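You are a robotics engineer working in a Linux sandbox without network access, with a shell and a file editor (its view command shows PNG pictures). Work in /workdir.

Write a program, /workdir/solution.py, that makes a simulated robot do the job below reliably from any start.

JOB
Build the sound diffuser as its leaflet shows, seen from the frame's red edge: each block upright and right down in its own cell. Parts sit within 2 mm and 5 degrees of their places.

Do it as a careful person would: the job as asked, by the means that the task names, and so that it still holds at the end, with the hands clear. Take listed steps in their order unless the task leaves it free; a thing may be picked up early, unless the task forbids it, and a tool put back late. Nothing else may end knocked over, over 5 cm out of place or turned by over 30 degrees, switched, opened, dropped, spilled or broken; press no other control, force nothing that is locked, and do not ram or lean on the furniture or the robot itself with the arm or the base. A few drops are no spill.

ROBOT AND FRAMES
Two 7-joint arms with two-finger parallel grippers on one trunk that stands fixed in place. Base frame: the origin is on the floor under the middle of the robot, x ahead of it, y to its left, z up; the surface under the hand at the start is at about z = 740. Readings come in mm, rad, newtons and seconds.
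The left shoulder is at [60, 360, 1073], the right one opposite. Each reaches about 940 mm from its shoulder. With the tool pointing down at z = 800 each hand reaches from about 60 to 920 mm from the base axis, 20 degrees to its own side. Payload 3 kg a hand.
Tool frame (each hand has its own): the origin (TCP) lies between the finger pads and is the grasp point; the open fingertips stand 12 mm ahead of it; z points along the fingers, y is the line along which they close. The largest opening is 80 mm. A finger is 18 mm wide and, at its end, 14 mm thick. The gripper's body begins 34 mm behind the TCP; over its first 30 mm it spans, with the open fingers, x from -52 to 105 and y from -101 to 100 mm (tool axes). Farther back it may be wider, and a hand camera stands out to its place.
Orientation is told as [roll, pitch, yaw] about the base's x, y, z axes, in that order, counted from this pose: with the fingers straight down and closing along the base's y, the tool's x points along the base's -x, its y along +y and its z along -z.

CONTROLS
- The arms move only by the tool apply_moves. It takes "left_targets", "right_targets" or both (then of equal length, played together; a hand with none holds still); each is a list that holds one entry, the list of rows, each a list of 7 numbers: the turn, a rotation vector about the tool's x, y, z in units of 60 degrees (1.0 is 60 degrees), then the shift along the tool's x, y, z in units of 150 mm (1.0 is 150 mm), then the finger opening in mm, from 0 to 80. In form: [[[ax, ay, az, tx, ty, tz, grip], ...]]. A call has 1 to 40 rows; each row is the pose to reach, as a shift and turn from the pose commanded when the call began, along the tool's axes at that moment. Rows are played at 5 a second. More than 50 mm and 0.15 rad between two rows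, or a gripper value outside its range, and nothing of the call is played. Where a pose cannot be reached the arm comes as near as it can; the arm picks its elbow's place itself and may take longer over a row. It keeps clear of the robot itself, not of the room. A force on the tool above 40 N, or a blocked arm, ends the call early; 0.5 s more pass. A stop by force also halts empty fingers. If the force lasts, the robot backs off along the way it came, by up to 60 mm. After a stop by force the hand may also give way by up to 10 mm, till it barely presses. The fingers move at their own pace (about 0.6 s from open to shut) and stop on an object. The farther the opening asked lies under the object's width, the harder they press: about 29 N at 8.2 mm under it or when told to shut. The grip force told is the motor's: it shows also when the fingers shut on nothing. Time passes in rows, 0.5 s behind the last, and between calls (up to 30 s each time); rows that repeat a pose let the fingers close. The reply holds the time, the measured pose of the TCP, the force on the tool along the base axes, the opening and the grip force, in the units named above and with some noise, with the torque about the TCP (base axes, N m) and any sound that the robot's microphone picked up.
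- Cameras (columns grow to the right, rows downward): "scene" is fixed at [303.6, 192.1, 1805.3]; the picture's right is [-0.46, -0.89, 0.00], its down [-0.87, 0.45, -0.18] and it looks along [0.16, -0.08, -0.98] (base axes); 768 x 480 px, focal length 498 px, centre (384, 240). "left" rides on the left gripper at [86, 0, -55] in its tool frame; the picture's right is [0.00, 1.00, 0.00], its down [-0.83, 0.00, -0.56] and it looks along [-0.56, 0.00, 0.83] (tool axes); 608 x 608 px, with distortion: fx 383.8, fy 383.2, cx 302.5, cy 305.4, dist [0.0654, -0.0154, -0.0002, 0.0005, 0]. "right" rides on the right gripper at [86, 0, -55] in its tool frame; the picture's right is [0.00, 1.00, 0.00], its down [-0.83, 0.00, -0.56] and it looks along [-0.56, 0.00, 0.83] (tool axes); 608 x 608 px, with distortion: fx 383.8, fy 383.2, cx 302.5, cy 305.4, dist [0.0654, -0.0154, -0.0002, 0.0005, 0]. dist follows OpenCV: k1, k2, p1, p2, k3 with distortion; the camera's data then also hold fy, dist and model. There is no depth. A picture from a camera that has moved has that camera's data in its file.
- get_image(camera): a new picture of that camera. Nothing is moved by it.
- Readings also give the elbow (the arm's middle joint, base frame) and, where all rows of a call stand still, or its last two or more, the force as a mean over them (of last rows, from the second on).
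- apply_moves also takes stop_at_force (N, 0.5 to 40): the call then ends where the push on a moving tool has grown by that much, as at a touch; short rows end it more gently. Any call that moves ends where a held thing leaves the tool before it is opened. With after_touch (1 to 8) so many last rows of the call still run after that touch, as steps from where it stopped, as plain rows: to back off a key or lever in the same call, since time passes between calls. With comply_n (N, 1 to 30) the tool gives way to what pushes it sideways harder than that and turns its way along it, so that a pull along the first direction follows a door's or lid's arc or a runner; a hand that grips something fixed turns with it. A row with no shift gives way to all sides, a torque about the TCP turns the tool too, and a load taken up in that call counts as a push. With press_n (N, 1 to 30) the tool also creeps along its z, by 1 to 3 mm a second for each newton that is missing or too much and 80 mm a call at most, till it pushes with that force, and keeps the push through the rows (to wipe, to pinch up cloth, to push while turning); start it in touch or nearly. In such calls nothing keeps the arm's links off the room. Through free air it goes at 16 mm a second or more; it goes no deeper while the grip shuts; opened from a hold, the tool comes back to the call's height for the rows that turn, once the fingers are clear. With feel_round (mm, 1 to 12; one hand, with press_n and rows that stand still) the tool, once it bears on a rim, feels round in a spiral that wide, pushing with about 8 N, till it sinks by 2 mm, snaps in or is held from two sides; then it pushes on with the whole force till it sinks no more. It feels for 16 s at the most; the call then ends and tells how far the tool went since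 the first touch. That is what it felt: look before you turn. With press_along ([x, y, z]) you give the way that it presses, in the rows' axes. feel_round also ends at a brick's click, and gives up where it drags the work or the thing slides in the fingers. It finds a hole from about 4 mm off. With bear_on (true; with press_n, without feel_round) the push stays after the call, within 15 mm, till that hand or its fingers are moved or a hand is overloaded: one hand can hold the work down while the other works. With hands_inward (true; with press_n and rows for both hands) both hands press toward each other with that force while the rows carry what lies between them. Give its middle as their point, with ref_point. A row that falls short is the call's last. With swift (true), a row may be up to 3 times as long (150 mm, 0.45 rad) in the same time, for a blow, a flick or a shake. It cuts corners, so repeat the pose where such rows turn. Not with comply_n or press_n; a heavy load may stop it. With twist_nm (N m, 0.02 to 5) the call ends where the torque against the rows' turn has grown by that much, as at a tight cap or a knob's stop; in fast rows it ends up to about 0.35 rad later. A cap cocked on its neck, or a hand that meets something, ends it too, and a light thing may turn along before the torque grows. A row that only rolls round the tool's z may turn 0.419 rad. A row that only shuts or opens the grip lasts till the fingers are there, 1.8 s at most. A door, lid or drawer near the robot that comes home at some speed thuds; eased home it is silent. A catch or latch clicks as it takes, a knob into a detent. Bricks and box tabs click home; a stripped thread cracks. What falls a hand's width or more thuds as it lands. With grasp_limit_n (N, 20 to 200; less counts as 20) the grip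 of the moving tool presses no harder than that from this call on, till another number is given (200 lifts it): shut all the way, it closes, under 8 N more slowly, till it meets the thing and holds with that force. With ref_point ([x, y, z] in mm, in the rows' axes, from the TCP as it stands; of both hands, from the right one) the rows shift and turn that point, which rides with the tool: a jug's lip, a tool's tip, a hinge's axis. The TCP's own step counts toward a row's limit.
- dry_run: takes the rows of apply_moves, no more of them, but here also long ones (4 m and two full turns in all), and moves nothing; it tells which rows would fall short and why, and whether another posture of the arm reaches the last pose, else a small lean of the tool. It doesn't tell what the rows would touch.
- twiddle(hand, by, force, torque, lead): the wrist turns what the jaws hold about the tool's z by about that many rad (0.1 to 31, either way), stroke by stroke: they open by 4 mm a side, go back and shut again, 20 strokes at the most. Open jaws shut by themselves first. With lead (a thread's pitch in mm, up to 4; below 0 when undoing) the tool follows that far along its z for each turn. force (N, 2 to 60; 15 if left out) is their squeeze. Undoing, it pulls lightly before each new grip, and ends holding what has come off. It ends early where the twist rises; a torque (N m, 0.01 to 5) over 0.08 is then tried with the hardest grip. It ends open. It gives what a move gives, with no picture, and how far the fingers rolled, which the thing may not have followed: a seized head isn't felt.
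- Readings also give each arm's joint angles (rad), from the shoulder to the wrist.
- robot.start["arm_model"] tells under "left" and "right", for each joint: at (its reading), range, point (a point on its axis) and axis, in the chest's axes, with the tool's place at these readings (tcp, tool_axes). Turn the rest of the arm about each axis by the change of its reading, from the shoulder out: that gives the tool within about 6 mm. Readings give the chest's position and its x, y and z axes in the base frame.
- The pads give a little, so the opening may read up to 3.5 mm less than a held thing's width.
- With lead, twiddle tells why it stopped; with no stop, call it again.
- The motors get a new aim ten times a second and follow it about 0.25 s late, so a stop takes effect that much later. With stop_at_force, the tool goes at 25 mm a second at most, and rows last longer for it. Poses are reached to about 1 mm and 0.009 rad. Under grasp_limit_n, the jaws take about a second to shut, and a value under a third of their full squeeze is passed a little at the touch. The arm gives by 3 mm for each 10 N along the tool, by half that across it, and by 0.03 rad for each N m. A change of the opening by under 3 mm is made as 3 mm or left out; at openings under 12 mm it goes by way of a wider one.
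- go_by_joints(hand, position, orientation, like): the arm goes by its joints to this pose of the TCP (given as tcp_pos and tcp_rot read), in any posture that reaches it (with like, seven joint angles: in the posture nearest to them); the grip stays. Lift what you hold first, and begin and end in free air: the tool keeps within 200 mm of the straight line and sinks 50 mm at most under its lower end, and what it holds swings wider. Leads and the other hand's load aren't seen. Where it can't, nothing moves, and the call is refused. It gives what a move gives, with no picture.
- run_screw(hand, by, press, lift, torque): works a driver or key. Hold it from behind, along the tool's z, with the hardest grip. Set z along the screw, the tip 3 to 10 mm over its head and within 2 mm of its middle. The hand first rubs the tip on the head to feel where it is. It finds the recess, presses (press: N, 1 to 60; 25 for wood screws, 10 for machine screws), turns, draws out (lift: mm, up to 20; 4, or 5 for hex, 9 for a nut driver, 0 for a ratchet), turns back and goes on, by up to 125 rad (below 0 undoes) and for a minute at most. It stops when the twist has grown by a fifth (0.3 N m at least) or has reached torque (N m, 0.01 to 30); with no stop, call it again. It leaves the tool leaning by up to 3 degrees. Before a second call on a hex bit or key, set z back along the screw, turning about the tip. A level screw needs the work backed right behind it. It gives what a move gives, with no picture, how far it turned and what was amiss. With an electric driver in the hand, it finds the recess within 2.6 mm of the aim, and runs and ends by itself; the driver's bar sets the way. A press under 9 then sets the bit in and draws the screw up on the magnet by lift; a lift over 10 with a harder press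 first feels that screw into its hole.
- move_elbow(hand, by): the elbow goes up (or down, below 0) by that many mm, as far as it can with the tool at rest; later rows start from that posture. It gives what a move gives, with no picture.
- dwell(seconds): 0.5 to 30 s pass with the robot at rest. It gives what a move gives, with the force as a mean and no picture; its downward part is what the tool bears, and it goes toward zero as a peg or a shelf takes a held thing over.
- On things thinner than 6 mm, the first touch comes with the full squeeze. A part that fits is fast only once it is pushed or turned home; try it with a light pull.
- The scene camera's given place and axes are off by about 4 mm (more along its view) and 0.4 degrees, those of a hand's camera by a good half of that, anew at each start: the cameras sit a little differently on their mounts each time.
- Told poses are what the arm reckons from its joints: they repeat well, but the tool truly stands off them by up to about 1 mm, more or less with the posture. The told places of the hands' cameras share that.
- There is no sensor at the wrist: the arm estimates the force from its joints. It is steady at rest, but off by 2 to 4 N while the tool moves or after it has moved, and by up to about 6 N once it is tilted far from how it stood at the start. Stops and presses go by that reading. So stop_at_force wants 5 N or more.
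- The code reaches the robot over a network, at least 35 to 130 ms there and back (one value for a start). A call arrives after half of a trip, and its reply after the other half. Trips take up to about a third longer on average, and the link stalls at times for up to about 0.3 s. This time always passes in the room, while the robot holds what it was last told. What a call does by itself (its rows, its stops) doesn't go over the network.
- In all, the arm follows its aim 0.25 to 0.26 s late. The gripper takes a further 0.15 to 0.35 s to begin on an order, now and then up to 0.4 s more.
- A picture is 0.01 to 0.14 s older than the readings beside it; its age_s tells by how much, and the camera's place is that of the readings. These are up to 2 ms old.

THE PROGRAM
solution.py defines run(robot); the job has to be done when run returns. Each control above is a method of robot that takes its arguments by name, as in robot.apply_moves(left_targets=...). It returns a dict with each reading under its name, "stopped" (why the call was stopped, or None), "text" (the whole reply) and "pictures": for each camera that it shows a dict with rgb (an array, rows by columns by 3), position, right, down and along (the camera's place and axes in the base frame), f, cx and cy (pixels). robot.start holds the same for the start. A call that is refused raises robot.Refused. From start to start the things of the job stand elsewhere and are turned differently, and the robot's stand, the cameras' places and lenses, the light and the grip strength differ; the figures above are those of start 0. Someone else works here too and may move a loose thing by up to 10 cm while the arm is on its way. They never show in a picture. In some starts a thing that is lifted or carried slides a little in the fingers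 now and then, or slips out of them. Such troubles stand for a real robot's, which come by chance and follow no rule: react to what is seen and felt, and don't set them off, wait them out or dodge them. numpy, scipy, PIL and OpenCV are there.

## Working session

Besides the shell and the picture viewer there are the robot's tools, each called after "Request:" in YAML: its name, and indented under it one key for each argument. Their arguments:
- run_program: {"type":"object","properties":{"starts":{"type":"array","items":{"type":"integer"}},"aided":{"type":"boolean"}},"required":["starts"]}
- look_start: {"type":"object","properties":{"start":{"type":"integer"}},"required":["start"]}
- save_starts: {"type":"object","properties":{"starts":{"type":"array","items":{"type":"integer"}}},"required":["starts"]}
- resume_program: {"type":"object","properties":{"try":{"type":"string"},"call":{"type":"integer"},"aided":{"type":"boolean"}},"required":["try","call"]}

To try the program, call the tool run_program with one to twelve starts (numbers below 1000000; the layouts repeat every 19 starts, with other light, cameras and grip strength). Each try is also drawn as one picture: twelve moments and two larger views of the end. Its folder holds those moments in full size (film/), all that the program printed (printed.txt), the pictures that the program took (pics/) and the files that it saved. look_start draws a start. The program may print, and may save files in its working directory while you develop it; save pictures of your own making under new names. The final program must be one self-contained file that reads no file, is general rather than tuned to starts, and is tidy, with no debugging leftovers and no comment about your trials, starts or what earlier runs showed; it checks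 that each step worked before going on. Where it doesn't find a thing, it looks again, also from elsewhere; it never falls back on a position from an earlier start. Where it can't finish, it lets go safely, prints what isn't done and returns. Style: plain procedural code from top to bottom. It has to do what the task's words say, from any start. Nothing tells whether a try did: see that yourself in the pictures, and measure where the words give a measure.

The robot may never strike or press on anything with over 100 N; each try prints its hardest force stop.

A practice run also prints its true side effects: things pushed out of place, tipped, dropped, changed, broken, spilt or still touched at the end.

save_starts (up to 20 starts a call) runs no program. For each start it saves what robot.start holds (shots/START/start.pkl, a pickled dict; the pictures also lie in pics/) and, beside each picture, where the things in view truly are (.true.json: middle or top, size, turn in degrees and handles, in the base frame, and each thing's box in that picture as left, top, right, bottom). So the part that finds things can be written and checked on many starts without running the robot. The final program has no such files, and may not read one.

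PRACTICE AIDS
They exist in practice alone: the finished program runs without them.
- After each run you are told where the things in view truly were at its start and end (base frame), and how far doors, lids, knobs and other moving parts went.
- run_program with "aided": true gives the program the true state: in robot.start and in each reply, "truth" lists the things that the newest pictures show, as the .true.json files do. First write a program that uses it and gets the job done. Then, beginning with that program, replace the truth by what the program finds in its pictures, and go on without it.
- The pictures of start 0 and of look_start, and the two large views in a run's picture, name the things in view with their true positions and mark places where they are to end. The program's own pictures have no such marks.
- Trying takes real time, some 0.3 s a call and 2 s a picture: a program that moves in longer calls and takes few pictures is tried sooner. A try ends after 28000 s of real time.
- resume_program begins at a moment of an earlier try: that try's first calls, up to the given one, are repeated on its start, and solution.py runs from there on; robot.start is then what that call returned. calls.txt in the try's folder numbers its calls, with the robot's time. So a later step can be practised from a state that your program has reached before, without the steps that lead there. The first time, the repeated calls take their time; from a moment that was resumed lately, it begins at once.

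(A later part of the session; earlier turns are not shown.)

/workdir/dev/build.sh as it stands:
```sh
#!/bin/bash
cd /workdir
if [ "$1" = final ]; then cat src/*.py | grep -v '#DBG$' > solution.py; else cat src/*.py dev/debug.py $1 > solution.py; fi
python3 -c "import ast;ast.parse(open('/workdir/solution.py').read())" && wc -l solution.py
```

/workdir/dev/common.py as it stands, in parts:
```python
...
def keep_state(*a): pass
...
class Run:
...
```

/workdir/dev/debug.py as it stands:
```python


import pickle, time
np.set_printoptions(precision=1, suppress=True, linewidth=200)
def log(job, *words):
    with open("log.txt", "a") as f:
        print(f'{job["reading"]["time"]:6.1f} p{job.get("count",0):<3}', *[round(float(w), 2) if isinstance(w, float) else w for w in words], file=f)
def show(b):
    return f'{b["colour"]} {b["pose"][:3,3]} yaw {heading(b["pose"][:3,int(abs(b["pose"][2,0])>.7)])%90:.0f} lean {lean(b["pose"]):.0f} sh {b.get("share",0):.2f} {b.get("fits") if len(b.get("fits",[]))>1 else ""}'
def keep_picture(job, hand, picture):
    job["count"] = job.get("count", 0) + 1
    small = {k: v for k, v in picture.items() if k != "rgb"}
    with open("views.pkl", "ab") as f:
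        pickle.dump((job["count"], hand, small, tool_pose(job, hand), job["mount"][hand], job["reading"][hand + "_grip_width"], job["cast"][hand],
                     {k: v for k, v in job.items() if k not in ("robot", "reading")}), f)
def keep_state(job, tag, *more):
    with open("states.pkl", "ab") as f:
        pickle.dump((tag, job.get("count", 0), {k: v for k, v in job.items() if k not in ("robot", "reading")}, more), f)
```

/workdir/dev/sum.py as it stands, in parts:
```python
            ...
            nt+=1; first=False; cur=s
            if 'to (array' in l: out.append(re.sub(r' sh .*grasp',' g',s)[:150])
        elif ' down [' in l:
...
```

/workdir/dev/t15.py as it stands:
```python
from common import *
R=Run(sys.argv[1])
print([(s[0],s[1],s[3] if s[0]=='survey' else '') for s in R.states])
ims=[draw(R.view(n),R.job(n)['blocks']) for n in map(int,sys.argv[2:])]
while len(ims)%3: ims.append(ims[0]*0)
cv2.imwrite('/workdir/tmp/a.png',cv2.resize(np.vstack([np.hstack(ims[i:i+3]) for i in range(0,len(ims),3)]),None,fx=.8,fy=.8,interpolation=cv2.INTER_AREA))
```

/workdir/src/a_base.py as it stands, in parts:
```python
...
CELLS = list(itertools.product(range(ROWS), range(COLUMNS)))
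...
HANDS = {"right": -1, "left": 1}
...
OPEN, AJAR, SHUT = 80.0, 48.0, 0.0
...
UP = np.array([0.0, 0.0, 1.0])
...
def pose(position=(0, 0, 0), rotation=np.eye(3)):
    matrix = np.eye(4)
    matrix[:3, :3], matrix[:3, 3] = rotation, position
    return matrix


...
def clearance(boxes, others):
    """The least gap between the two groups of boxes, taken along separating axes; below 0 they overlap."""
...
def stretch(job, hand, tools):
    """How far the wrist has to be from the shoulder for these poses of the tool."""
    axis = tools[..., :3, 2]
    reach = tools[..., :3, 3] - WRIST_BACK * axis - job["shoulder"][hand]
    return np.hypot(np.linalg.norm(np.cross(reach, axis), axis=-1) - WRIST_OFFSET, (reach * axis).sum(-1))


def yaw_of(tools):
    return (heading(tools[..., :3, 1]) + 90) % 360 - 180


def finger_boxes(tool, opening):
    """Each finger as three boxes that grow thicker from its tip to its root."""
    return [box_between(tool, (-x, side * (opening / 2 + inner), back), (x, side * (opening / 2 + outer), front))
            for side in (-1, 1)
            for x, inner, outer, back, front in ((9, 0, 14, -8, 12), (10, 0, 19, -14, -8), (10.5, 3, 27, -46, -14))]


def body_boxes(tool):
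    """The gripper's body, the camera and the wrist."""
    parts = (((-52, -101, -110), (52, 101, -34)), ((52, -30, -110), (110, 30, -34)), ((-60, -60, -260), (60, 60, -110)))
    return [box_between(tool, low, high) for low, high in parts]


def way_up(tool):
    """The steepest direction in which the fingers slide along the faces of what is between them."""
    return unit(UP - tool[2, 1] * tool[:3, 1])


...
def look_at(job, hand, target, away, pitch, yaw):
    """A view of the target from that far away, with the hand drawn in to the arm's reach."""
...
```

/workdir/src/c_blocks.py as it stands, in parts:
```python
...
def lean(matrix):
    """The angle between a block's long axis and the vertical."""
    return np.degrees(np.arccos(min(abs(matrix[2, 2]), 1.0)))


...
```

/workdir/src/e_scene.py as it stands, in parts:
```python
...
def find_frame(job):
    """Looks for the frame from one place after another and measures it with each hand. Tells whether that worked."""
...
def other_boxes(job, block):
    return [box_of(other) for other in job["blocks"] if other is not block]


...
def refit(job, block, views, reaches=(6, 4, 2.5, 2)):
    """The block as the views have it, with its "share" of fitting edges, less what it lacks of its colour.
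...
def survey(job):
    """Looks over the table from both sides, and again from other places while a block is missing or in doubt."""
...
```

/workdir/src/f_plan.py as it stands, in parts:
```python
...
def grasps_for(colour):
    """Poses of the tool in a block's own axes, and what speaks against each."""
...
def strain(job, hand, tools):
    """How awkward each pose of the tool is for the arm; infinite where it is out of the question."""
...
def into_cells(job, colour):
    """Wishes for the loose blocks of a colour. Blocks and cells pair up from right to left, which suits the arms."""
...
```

```bash
cd /workdir && awk '$1>=140 && $1<=330' runs/016_start0/log.txt | cut -c1-170 | grep -v "line up"; grep -n "white \[ 38[0-9].* -22" runs/016_start0/log.txt | head -3 | cut -c1-150
```

```text
 147.7 p29  dry run right [287.5 288.6 771.6] [375.8 -50.5 781.6] right hand would fall short: row 3, 4, 5, 6 (row 3: the arm would meet the other arm; short by 54.0 mm a
 147.7 p29  dry run right [287.5 288.6 771.6] [375.8 -75.5 781.6] right hand would fall short: row 3, 4, 5, 6 (row 3: the arm would meet the other arm; short by 54.0 mm a
 147.7 p29  TRANSFER right white [300.3 286.6 759.6] yaw 81 lean 90 sh 0.82 [0.71, 0.82, 0.47] grasp [0. 7. 0.] yaw -9 tilt 90 to (array([375.9, -12.5, 769.6]), 90) 90
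 156.1 p30    look white [300.4 287.8 759.6] yaw 80 lean 90 sh 0.96 [0.96, 0.88, 0.72] [0.1 1.1 0. ]
 162.6 p31    look white [301.5 288.1 759.6] yaw 81 lean 90 sh 0.82 [0.82, 0.55, 0.33] [1.1 0.4 0. ]
 164.1 p31    grip 37.4 29.3 [-0.2  0.1  1.2]
 169.1 p32    hold 0.8  0.91 0 0 [-0.2 -0.  -0. ] [ 0.   0.1 -0. ]
 172.4 p33    hold 0.8 SLID 1.0 0 0 [ 0.8 -0.  -0.5] [ 0.1  0.5 -0. ]
 174.3 p33  move ended right stopped in row 6 (right hand): the force on the tool changed by as much as  [-0.7 -1.2  9.4] 0.25
 174.3 p33    down [-0.7 -2.   0.4] [0.0, -0.1, 1.5]
 177.1 p34    look white [374.8 -13.9 769.6] yaw 0 lean 90 sh 1.00 [1.0, 0.82, 0.55] [-1.  -1.3  0. ]
 177.1 p34  TRANSFER right white [374.8 -13.9 769.6] yaw 0 lean 90 sh 1.00 [1.0, 0.82, 0.55] grasp [  0.  12. -13.] yaw 90 tilt 60 to (array([375.8, -62.5, 768.6]), 0) 90
 180.2 p35    look white [375.  -15.5 769.6] yaw 0 lean 90 sh 0.90 [0.9, 0.72, 0.51] [ 0.2 -1.6 -0. ]
 186.7 p36    look white [375.  -14.5 769.6] yaw 1 lean 90 sh 0.79 [0.79, 0.67, 0.4] [-0.   0.9  0. ]
 188.6 p36    grip 37.4 29.1 [-0.5  0.5  0.2]
 192.8 p37    hold 0.8  0.8 0 0 [ 0.2 -0.  -0.1] [-0.  -0.5  0. ]
 196.5 p38    hold 0.7  0.75 0 0 [ 0.2 -0.3 -0.1] [-0.  0.  0.]
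 198.4 p38  move ended right stopped in row 6 (right hand): the force on the tool changed by as much as  [0.3 0.7 9. ] 0.21
 198.4 p38    down [0.7 0.7 0. ] [1.2, -4.1, 1.7]
 201.1 p39    look white [376.6 -62.4 768.6] yaw 90 lean 0 sh 0.86 [0.86, 0.53, 0.35] [ 0.8  0.1 -0. ]
 201.1 p39  TRANSFER right white [376.6 -62.4 768.6] yaw 90 lean 0 sh 0.86 [0.86, 0.53, 0.35] grasp [  0.   0. -11.] yaw 0 tilt 0 to (2, 4) 90
 205.7 p40    look white [375.7 -63.1 768.6] yaw 90 lean 0 sh 0.96 [0.96, 0.59, 0.72] [-0.9 -0.6  0. ]
 211.7 p41    look white [376.1 -63.  768.6] yaw 90 lean 0 sh 0.94 [0.94, 0.74, 0.49] [0.3 0.  0. ]
 213.6 p41    grip 37.4 28.7 [ 0.4 -0.5 -1. ]
 218.1 p42    hold 0.95  0.97 0 0 [ 0.  0. -0.] [-0.   0.2  0. ]
 222.3 p43    hold 0.92  1.0 0 0 [-0.  -0.1 -0. ] [-0.   0.2  0. ]
 222.3 p43    frame 0.86 [0.2 0.  0.2] (0, 0)
 228.0 p43  move ended right stopped in row 10 (right hand): the force on the tool changed by as much as [0.1 0.6 8.8] 0.1
 228.0 p43    down [ 0.6 -0.2 -0.2] [-1.4, 0.4, 0.9]
 230.3 p44    look white [609.2  33.3 777.6] yaw 90 lean 0 sh 0.94  [ 1.  -0.2 -0. ]
 230.3 p44  TRANSFER right orange [ 385.5 -301.3  782.6] yaw 86 lean 0 sh 0.89  grasp [ 0.  0. 21.] yaw -4 tilt 0 to (array([375.9, -12.5, 782.6]), 0) 0
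 235.3 p45    look orange [ 384.8 -301.4  782.6] yaw 86 lean 0 sh 0.97  [-0.7 -0.1  0. ]
 240.2 p46    look orange [ 384.9 -301.4  782.6] yaw 86 lean 0 sh 0.83  [0. 0. 0.]
 242.1 p46    grip 37.4 29.9 [0.3 0.2 0.7]
 246.9 p47    hold 0.98  0.98 0 0 [-0.4  0.  -0. ] [-0.   0.5 -0. ]
 249.8 p48    hold 0.94  1.0 0 0 [ 0.1  0.  -0. ] [0.  0.3 0. ]
 251.7 p48  move ended right stopped in row 6 (right hand): the force on the tool changed by as much as  [ 0.1 -1.   9. ] 0.21
 251.7 p48    down [ 0.  -0.9  0. ] [0.1, -0.3, 1.0]
 254.3 p49    look orange [374.9 -13.6 782.6] yaw 0 lean 0 sh 0.97  [-1.  -1.1 -0. ]
 254.3 p49  TRANSFER right orange [ 461.5 -204.7  782.6] yaw 36 lean 0 sh 0.98  grasp [ 0.  0. 25.] yaw -54 tilt 8 to (array([ 425.7, -112.6,  782.6]), 0) 0
 258.0 p50    look orange [ 461.3 -204.   782.6] yaw 37 lean 0 sh 0.98  [-0.2  0.7  0. ]
 262.9 p51    look orange [ 461.3 -203.9  782.6] yaw 37 lean 0 sh 0.93  [0.1 0.1 0. ]
 264.7 p51    grip 37.4 28.7 [-0.9  0.5  0. ]
 267.7 p52    hold 1.0  1.0 0 0 [-0.4  0.2  0.1] [-0.1 -0.1  0.1]
 270.6 p53    hold 1.0  1.0 0 0 [ 0.1 -0.  -0. ] [-0.1 -0.1  0.1]
 272.4 p53  move ended right stopped in row 5 (right hand): the force on the tool changed by as much as  [-0.2  0.3  9.1] 0.33
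 272.4 p53    down [-0.2  0.2  0.1] [-0.7, -0.4, 1.4]
 275.0 p54    look orange [ 425.3 -112.4  782.6] yaw 0 lean 0 sh 0.97  [-0.4  0.2  0. ]
 275.0 p54  TRANSFER right white [ 383.2 -228.6  769.6] yaw 89 lean 90 sh 0.86 [0.82, 0.64, 0.86] grasp [-7.  0.  0.] yaw 89 tilt 75 to (array([ 375.6, -212.5,  769.6]), 
 279.9 p55    look white [ 385.5 -227.2  768.6] yaw 0 lean 0 sh 0.96 [0.78, 0.53, 0.96] [ 2.3  1.4 -1. ]
 285.2 p55  TRANSFER left white [ 385.5 -227.2  768.6] yaw 0 lean 0 sh 0.96 [0.78, 0.53, 0.96] grasp [ -0.   0. -11.] yaw 0 tilt 8 to (2, 0) -90
 290.7 p55  move ended left  [-5.4 -0.2  2.1] 0.19
 292.3 p55  TRANSFER left white [ 385.5 -227.2  768.6] yaw 0 lean 0 sh 0.96 [0.78, 0.53, 0.96] grasp [  0.  -0. -16.] yaw -90 tilt 0 to (2, 0) -90
 296.1 p56    look white [ 386.6 -228.4  768.6] yaw 90 lean 0 sh 1.00 [1.0, 0.65, 0.69] [ 1.2 -1.2  0. ]
 301.9 p57    look white [ 386.5 -228.4  768.6] yaw 90 lean 0 sh 0.86 [0.86, 0.69, 0.55] [-0.1 -0.   0. ]
 303.9 p57    grip 37.4 28.7 [ 0.8 -0.1 -0.2]
 305.9 p57  move ended left stopped in row 7 (left hand): the held thing left the tool; the commanded p [-208.4  -87.2    0.2] 0.37
 325.3 p63    found white [ 421.3 -228.1  769.6] yaw 89 lean 90 sh 0.89 [0.7, 0.89, 0.56] False
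 325.3 p63  survey 6 {'white': 0, 'orange': 0, 'blue': 0, 'brown': 0}
 325.3 p63  TRANSFER right blue [ 460.4 -301.3  796.6] yaw 90 lean 0 sh 0.86  grasp [ 0.  0. 35.] yaw 0 tilt 0 to (array([426. ,  62.4, 796.6]), 0) 0
20:  63.9 p17    found white [ 385.6 -227.2  768.6] yaw 89 lean 0 sh 0.82 [0.82, 0.69, 0.64] False
47: 128.5 p27  TRANSFER left white [ 385.6 -227.2  768.6] yaw 89 lean 0 sh 0.82 [0.82, 0.69, 0.64] grasp [ 0.  0. 16.] yaw -1 tilt 0 to (2, 0) -90
48: 133.8 p28    look white [ 386.2 -228.6  768.6] yaw 89 lean 0 sh 0.96 [0.96, 0.74, 0.57] [ 0.6 -1.4  0. ]
```

```bash
cd /workdir && awk '$1>=128 && $1<=147.8' runs/016_start0/log.txt | cut -c1-170 | head -5;  awk '$1>=354 && $1<=400 || $1>=473 && $1<=526' runs/016_start0/log.txt | cut -c1-170 | grep -v "dry run"; cd dev; python3 t15.py 016_start0 28 29 55 69 70 87
```

```text
 128.5 p27  TRANSFER left white [ 385.6 -227.2  768.6] yaw 89 lean 0 sh 0.82 [0.82, 0.69, 0.64] grasp [ 0.  0. 16.] yaw -1 tilt 0 to (2, 0) -90
 133.8 p28    look white [ 386.2 -228.6  768.6] yaw 89 lean 0 sh 0.96 [0.96, 0.74, 0.57] [ 0.6 -1.4  0. ]
 139.7 p29    look white [ 383.2 -228.6  769.6] yaw 89 lean 90 sh 0.86 [0.82, 0.64, 0.86] [-3.  0.  1.]
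 147.7 p29  dry run right [287.5 288.6 771.6] [375.8 -50.5 781.6] right hand would fall short: row 3, 4, 5, 6 (row 3: the arm would meet the other arm; short by 54.0 mm a
 147.7 p29  dry run right [287.5 288.6 771.6] [375.8 -75.5 781.6] right hand would fall short: row 3, 4, 5, 6 (row 3: the arm would meet the other arm; short by 54.0 mm a
 354.4 p68  TRANSFER left white [ 421.3 -228.1  769.6] yaw 89 lean 90 sh 0.89 [0.7, 0.89, 0.56] grasp [  0.  12. -13.] yaw -1 tilt 60 to (array([ 375.5, -237.5,  769.6]),
 361.1 p69    look white [ 423.6 -228.7  768.6] yaw 90 lean 0 sh 0.84 [0.76, 0.84, 0.43] [ 2.3 -0.6 -1. ]
 362.9 p69  TRANSFER left white [ 423.6 -228.7  768.6] yaw 90 lean 0 sh 0.84 [0.76, 0.84, 0.43] grasp [  0.  -0. -16.] yaw 0 tilt 0 to (2, 0) -90
 365.1 p70    look white [ 423.3 -228.9  768.6] yaw 89 lean 0 sh 0.94 [0.94, 0.92, 0.59] [-0.3 -0.3  0. ]
 370.9 p71    look white [ 422.1 -228.7  769.6] yaw 0 lean 90 sh 0.78 [0.65, 0.78, 0.65] [-1.1  0.3  1. ]
 379.1 p71  TRANSFER left white [ 422.1 -228.7  769.6] yaw 0 lean 90 sh 0.78 [0.65, 0.78, 0.65] grasp [ -0. -12.  13.] yaw 0 tilt 60 to (array([ 375.5, -237.5,  769.6]), 
 385.2 p72    look white [ 423.5 -228.2  768.6] yaw 0 lean 0 sh 0.84 [0.8, 0.84, 0.45] [ 1.3  0.5 -1. ]
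 386.9 p72  TRANSFER left white [ 423.5 -228.2  768.6] yaw 0 lean 0 sh 0.84 [0.8, 0.84, 0.45] grasp [ 0.  0. 16.] yaw 0 tilt 0 to (2, 0) -90
 389.1 p73    look white [ 422.2 -228.6  769.6] yaw 90 lean 90 sh 0.94 [0.88, 0.94, 0.43] [-1.3 -0.4  1. ]
 396.5 p73  TRANSFER left white [ 422.2 -228.6  769.6] yaw 90 lean 90 sh 0.94 [0.88, 0.94, 0.43] grasp [  0.  12. -13.] yaw 0 tilt 60 to (array([ 375.5, -237.5,  769.6]),
 473.8 p82  TRANSFER left white [ 422.3 -228.6  769.6] yaw 89 lean 90 sh 0.94 [0.9, 0.94, 0.51] grasp [  0.  12. -13.] yaw -1 tilt 60 to (array([ 375.5, -237.5,  769.6]),
 479.9 p83    look white [ 423.7 -228.4  768.6] yaw 90 lean 0 sh 0.72 [0.71, 0.72, 0.55] [ 1.4  0.3 -1. ]
 481.7 p83  TRANSFER left white [ 423.7 -228.4  768.6] yaw 90 lean 0 sh 0.72 [0.71, 0.72, 0.55] grasp [  0.  -0. -16.] yaw 0 tilt 0 to (2, 0) -90
 483.9 p84    look white [ 423.1 -228.7  768.6] yaw 89 lean 0 sh 0.96 [0.96, 0.94, 0.51] [-0.6 -0.4  0. ]
 489.7 p85    look white [ 423.  -228.6  768.6] yaw 0 lean 0 sh 0.82 [0.82, 0.76, 0.69] [-0.1  0.2  0. ]
 491.6 p85    grip 37.4 29.0 [ 0.6 -0.1 -0.4]
 496.1 p86    hold 0.76 SLID 0.97 0 0 [ 0.4 -0.2 -1. ] [ 0.2  2.7 -0.1]
 500.1 p87    hold 0.36 SLID 0.78 25 5 [ 2.9 -0.1  6.9] [-0.1 24.5 -0. ]
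 500.1 p87    frame 0.99 [ 0.8  0.6 -0.3] (0, 0)
 501.2 p87  move ended left stopped in row 1 (left hand): the held thing left the tool; the commanded p [ 0.  -6.6  0.1] 23.19
 502.7 p87  move ended left stopped in row 5 (left hand): the force on the tool changed by as much as w [ 0.1  0.  20.2] 0.11
 502.7 p87    down [ 0.3  2.2 11.2] [2.6, -0.1, -0.1]
 525.5 p93    found white [283.  221.5 762.7] yaw 89 lean 16 sh 0.67 [0.67, 0.61, 0.61] True
 525.5 p93  survey 6 {'white': 0, 'orange': 0, 'blue': 0, 'brown': 0}
[('survey', 17, (6,)), ('survey', 63, (6,)), ('survey', 93, (6,)), ('look', 94, ''), ('survey', 100, (6,)), ('survey', 108, (14,)), ('survey', 116, (22,))]
```

View /workdir/tmp/a.png

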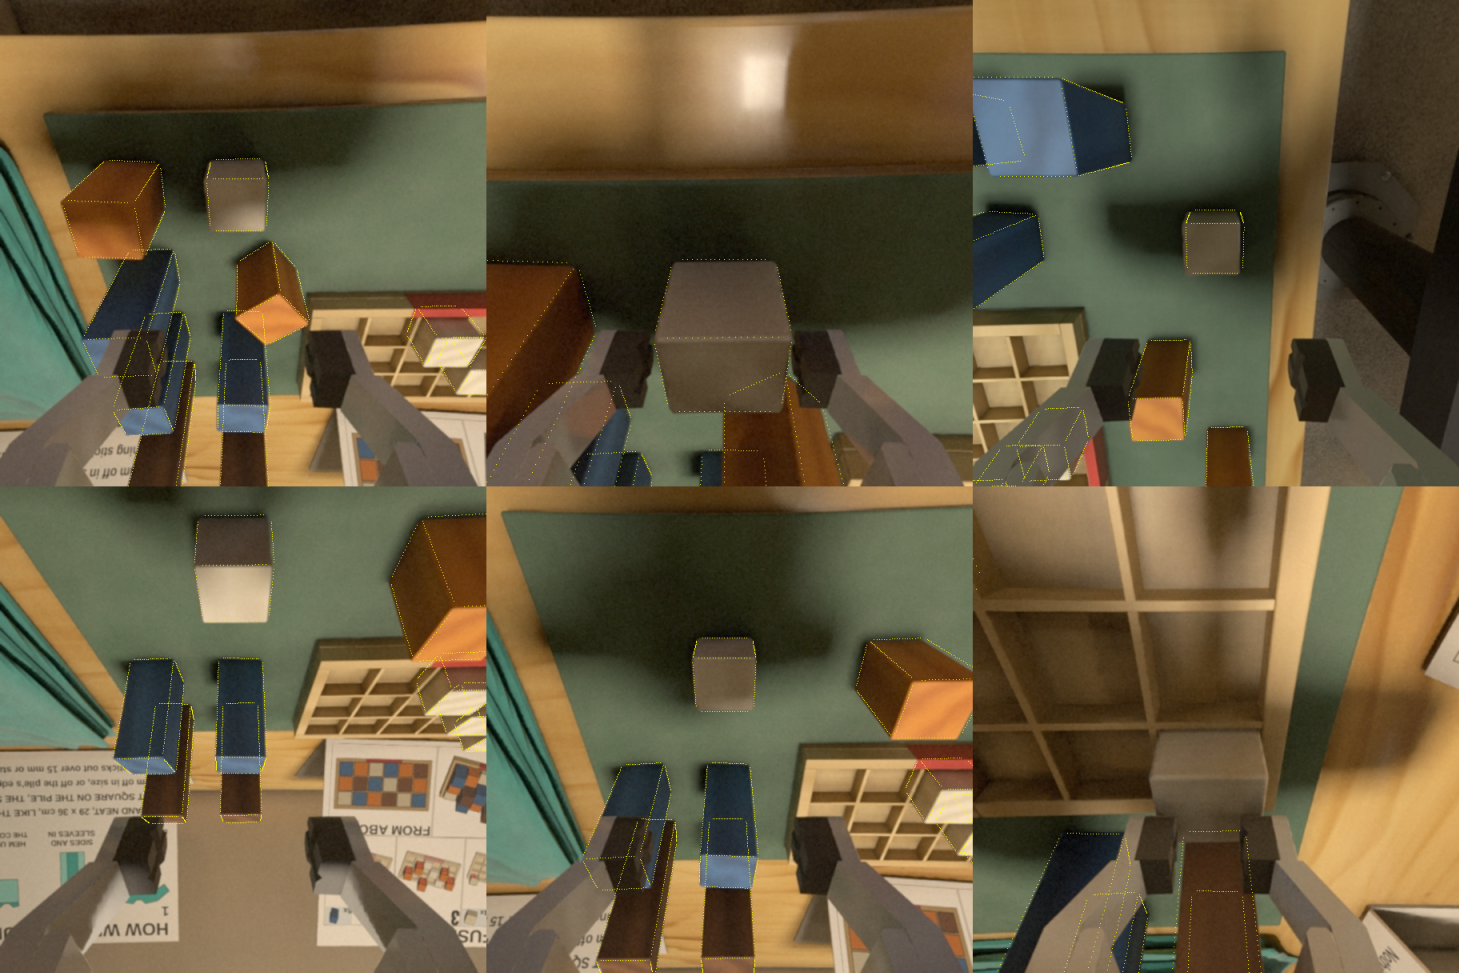

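```bash
cd /workdir && grep "TRANSFER\|dry" runs/016_start7/log.txt | sed 's/ sh .*grasp/ g/' | cut -c1-150 | head -16; cd dev; python3 t15.py 016_start7 14 84 85 86 87 88 >/dev/null
```

```text
  62.4 p17  TRANSFER right white [386.  -14.9 768.2] yaw 0 lean 0 g [ 0.  0. 11.] yaw 90 tilt 0 to (1, 3) 0
  92.3 p22  TRANSFER right white [ 386.3 -244.9  768.2] yaw 4 lean 0 g [ 0.  0. 11.] yaw 4 tilt 8 to (0, 2) 0
 117.2 p27  TRANSFER right white [365.1 154.4 768.2] yaw 63 lean 0 g [ 0.  0. 11.] yaw -27 tilt 8 to (2, 4) 90
 144.8 p32  TRANSFER right orange [ 450.1 -305.1  782.2] yaw 45 lean 0 g [ 0.  0. 21.] yaw -45 tilt 8 to (array([ 376.2, -112.3,  782.2]), 0) 0
 167.6 p37  TRANSFER right orange [ 355.1 -411.8  782.2] yaw 53 lean 0 g [ 0.  0. 30.] yaw -37 tilt 0 to (array([ 376.2, -212.3,  782.2]), 0) 0
 188.5 p42  TRANSFER right brown [ 611.2 -328.   810.2] yaw 1 lean 0 g [ 0.  0. 49.] yaw 1 tilt 0 to (array([426.2, -37.3, 810.2]), 0) 0
 208.3 p47  TRANSFER right blue [ 461.4 -401.6  796.2] yaw 0 lean 0 g [ 0.  0. 35.] yaw 0 tilt 0 to (array([ 426.2, -162.3,  796.2]), 0) 0
 231.8 p52  TRANSFER right blue [ 536.1 -328.   796.2] yaw 86 lean 0 g [ 0.  0. 35.] yaw -4 tilt 0 to (array([ 376.2, -162.3,  796.2]), 0) 0
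 274.5 p63  TRANSFER right white [ 386.  -328.2  768.2] yaw 89 lean 0 g [  0.  -0. -11.] yaw 89 tilt 0 to (2, 0) 0
 299.8 p68  TRANSFER right orange [460.8 142.2 782.2] yaw 90 lean 0 g [ 0.  0. 21.] yaw 0 tilt 8 to (1, 5) 90
 332.4 p73  TRANSFER left orange [385.5  68.2 782.2] yaw 4 lean 0 g [ 0.  0. 21.] yaw -86 tilt 0 to (2, 2) 0
 366.9 p78  TRANSFER right orange [ 374.9 -213.1  782.2] yaw 0 lean 0 g [ 0.  0. 25.] yaw 90 tilt 8 to (1, 0) 0
 394.8 p83  TRANSFER right orange [ 375.9 -112.6  782.2] yaw 89 lean 0 g [ 0.  0. 30.] yaw 89 tilt 0 to (0, 1) 0
 427.3 p91  TRANSFER right orange [ 375.9 -112.1  782.2] yaw 89 lean 0 g [ 0.  0. 30.] yaw 89 tilt 0 to (0, 1) 0
 460.2 p99  TRANSFER right orange [ 376.1 -112.   782.2] yaw 89 lean 0 g [ 0.  0. 30.] yaw 89 tilt 0 to (0, 1) 0
 519.6 p115 TRANSFER right orange [ 376.  -112.2  782.2] yaw 90 lean 0 g [ 0.  0. 30.] yaw 90 tilt 0 to (0, 1) 0
```

View /workdir/tmp/a.png

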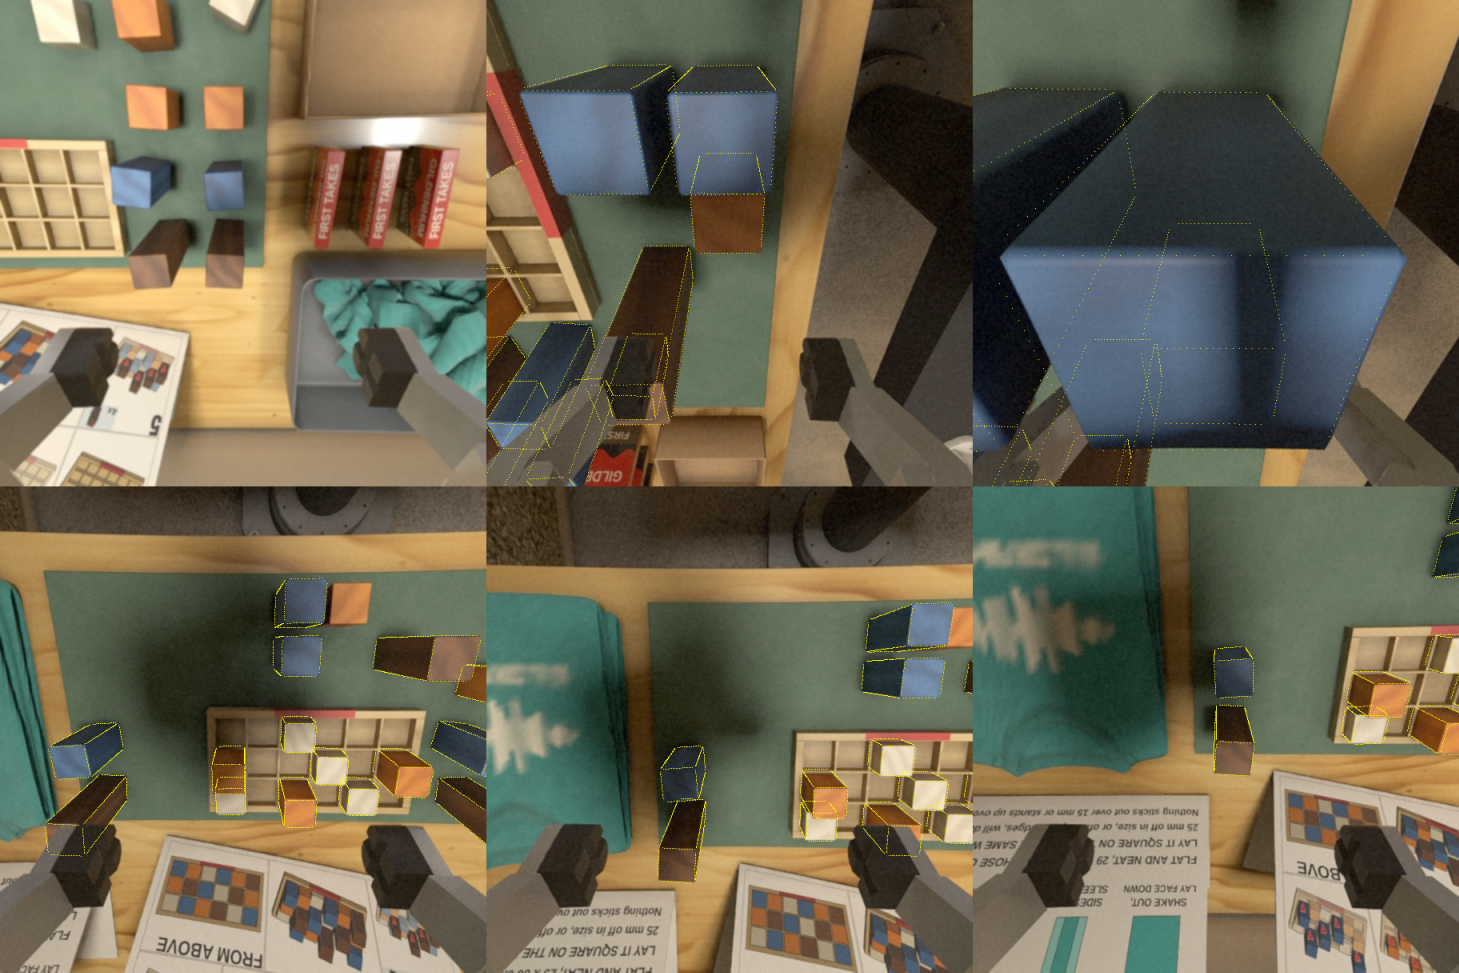

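```bash
cd /workdir/dev && cat > t20.py <<'E'
from common import *
import common
class Rb:
    def dry_run(s,**k): return {'text':'every row is in reach'}
common.make_room_for=lambda *a:None
R=Run(sys.argv[1])
for n in map(int,sys.argv[2:]):
  job=R.job(n); job['robot']=Rb(); job['held']=None
  print(n,job['fixtures'][0][0][:3,3],job['fixtures'][0][0][:3,2])
  W=into_cells(job,'white'); b,goals,_=W[0]; G,C=grasps_for('white')
  def why(h,place,g):
    t=place@g
    if not np.isfinite(strain(job,h,t)): return 'strain%d'%stretch(job,h,pose(70*UP)@t)
    L=[pose(z*way_up(t)) for z in (0,15,35,70,120)]
    f=[p for l in L for p in finger_boxes(l@t,AJAR)]; bd=[p for l in L for p in body_boxes(l@t)]
    return 'blk%.0f gr%.0f fix%.0f'%(clearance(f+bd,other_boxes(job,b)),clearance(f+bd,job['ground']),clearance(bd,job['fixtures']))
  for h in HANDS:
    print(h,'take',[(round(yaw_of(b['pose']@g)),round(lean(g)),why(h,b['pose'],g)) for g in G if (b['pose']@g)[2,2]<-.99 and abs(g[2,3])>15])
    print(h,'put',[(round(yaw_of(goals[0]@g)),round(lean(g)),why(h,goals[0],g)) for g in G if (goals[0]@g)[2,2]<-.95 and abs(g[2,3])>15 and abs(yaw_of(goals[0]@g))<150])
E
python3 t20.py 016_start7 32 58 | cut -c1-700
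```

```text
32 [ 821.29 -275.49  872.32] [-0.88  0.19  0.44]
right take []
right put [(0, 0, 'blk-27 gr9 fix64'), (90, 0, 'blk-36 gr9 fix30'), (-90, 0, 'blk21 gr9 fix30'), (0, 8, 'blk-27 gr8 fix71'), (90, 8, 'blk-46 gr8 fix26'), (-90, 8, 'blk16 gr8 fix34'), (0, 8, 'blk-27 gr8 fix57'), (90, 8, 'blk-30 gr8 fix34'), (-90, 8, 'blk10 gr8 fix26'), (0, 15, 'blk-27 gr7 fix78'), (90, 15, 'blk-46 gr7 fix22'), (-90, 15, 'blk2 gr7 fix37'), (0, 15, 'blk-27 gr7 fix51'), (90, 15, 'blk-21 gr7 fix37'), (-90, 15, 'blk-1 gr7 fix22')]
left take []
left put [(0, 0, 'strain721'), (90, 0, 'strain721'), (-90, 0, 'strain721'), (0, 8, 'strain702'), (90, 8, 'strain743'), (-90, 8, 'strain700'), (0, 8, 'strain741'), (90, 8, 'strain700'), (-90, 8, 'strain743'), (0, 15, 'blk-27 gr7 fix78'), (90, 15, 'strain763'), (-90, 15, 'blk2 gr7 fix37'), (0, 15, 'strain759'), (90, 15, 'strain684'), (-90, 15, 'strain763')]
58 [ 821.29 -275.49  872.32] [-0.88  0.19  0.44]
right take []
right put [(0, 0, 'blk32 gr9 fix64'), (90, 0, 'blk32 gr9 fix30'), (-90, 0, 'blk32 gr9 fix30'), (0, 8, 'blk24 gr8 fix71'), (90, 8, 'blk25 gr8 fix26'), (-90, 8, 'blk16 gr8 fix34'), (0, 8, 'blk35 gr8 fix57'), (90, 8, 'blk24 gr8 fix34'), (-90, 8, 'blk41 gr8 fix26'), (0, 15, 'blk17 gr7 fix78'), (90, 15, 'blk12 gr7 fix22'), (-90, 15, 'blk2 gr7 fix37'), (0, 15, 'blk38 gr7 fix51'), (90, 15, 'blk17 gr7 fix37'), (-90, 15, 'blk49 gr7 fix22')]
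left take []
left put [(0, 0, 'strain721'), (90, 0, 'strain721'), (-90, 0, 'strain721'), (0, 8, 'strain702'), (90, 8, 'strain743'), (-90, 8, 'strain700'), (0, 8, 'strain741'), (90, 8, 'strain700'), (-90, 8, 'strain743'), (0, 15, 'blk17 gr7 fix78'), (90, 15, 'strain763'), (-90, 15, 'blk2 gr7 fix37'), (0, 15, 'strain759'), (90, 15, 'strain684'), (-90, 15, 'strain763')]
```

```bash
cd /workdir && grep -h "found white" runs/01[346]_start*/log.txt | awk '$2=="p17"' | cut -c22-120 | awk '{print}' | sed 's/yaw [0-9]* //' | awk '{ if (0) print; print }' | python3 -c "
import sys,re
rows=[]
for l in sys.stdin:
    f=eval(re.findall(r'\[[^\]]*,[^\]]*\]',l)[0]); s=sorted(f)
    rows.append((round(s[-1]-s[-2],2),l.strip()))
for r in sorted(rows)[:12]: print(r)
print(len(rows))"; grep "found white" runs/016_start7/log.txt | cut -c1-120
```

```text
(0.05, 'hite [ 386.5 -327.5  769.2] lean 90 sh 0.80 [0.75, 0.8, 0.58] False')
(0.05, 'hite [ 435.6 -277.7  768.7] lean 0 sh 0.84 [0.84, 0.79, 0.67] False')
(0.08, 'hite [ 385.  -227.1  768.4] lean 0 sh 0.83 [0.83, 0.75, 0.69] False')
(0.09, 'hite [ 441.  -321.5  768.6] lean 0 sh 0.79 [0.79, 0.7, 0.53] False')
(0.1, 'hite [ 329.8 -121.   769. ] lean 0 sh 0.73 [0.73, 0.48, 0.63] False')
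(0.1, 'hite [ 435.7 -195.   768.7] lean 0 sh 0.79 [0.79, 0.61, 0.69] False')
(0.1, 'hite [ 486.  -293.9  768.4] lean 0 sh 0.80 [0.8, 0.7, 0.62] False')
(0.11, 'hite [ 365.8 -119.   768.8] lean 0 sh 0.77 [0.77, 0.64, 0.66] False')
(0.11, 'hite [300.3 286.6 759.6] lean 90 sh 0.82 [0.71, 0.82, 0.47] True')
(0.11, 'hite [365.1 154.4 768.2] lean 0 sh 0.73 [0.73, 0.57, 0.62] False')
(0.12, 'hite [ 335.4 -227.5  769. ] lean 0 sh 0.86 [0.86, 0.74, 0.64] False')
(0.12, 'hite [ 486.  -327.9  768.9] lean 0 sh 0.84 [0.84, 0.72, 0.63] False')
55
  62.4 p17    found white [386.  -14.9 768.2] yaw 0 lean 0 sh 0.85 [0.85, 0.61, 0.58] False
  62.4 p17    found white [ 386.3 -244.9  768.2] yaw 4 lean 0 sh 0.83 [0.83, 0.64, 0.68] False
  62.4 p17    found white [ 386.5 -327.5  769.2] yaw 90 lean 90 sh 0.80 [0.75, 0.8, 0.58] False
  62.4 p17    found white [365.1 154.4 768.2] yaw 63 lean 0 sh 0.73 [0.73, 0.57, 0.62] False
```

```bash
cd /workdir && cat > dev/exp4.py <<'E'

def build(job):
    find_frame(job)
    job["plan"]=dict(zip(CELLS,[{'bl':'blue','or':'orange','wh':'white','br':'brown'}[w] for w in 'bl or wh bl or br or br bl wh br or wh bl or br wh bl'.split()]))
    survey(job)
    for b in sorted([b for b in job["blocks"] if b["colour"]=="white"],key=lambda b:b["pose"][1,3]):
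        hand=min(HANDS,key=lambda h:abs(np.linalg.norm(b["pose"][:2,3]-job["shoulder"][h][:2])-450))
        for away,pitch in ((200,23),):
            v=look_at(job,hand,b["pose"][:3,3],away,pitch,0)
            keep_state(job,"nadir",b)
            log(job,"nadir",hand,show(b),v["camera"][:3,3]-b["pose"][:3,3],show(refit(job,b,[v])))
    return None
E
dev/build.sh dev/exp4.py
```

```text
1239 solution.py
```

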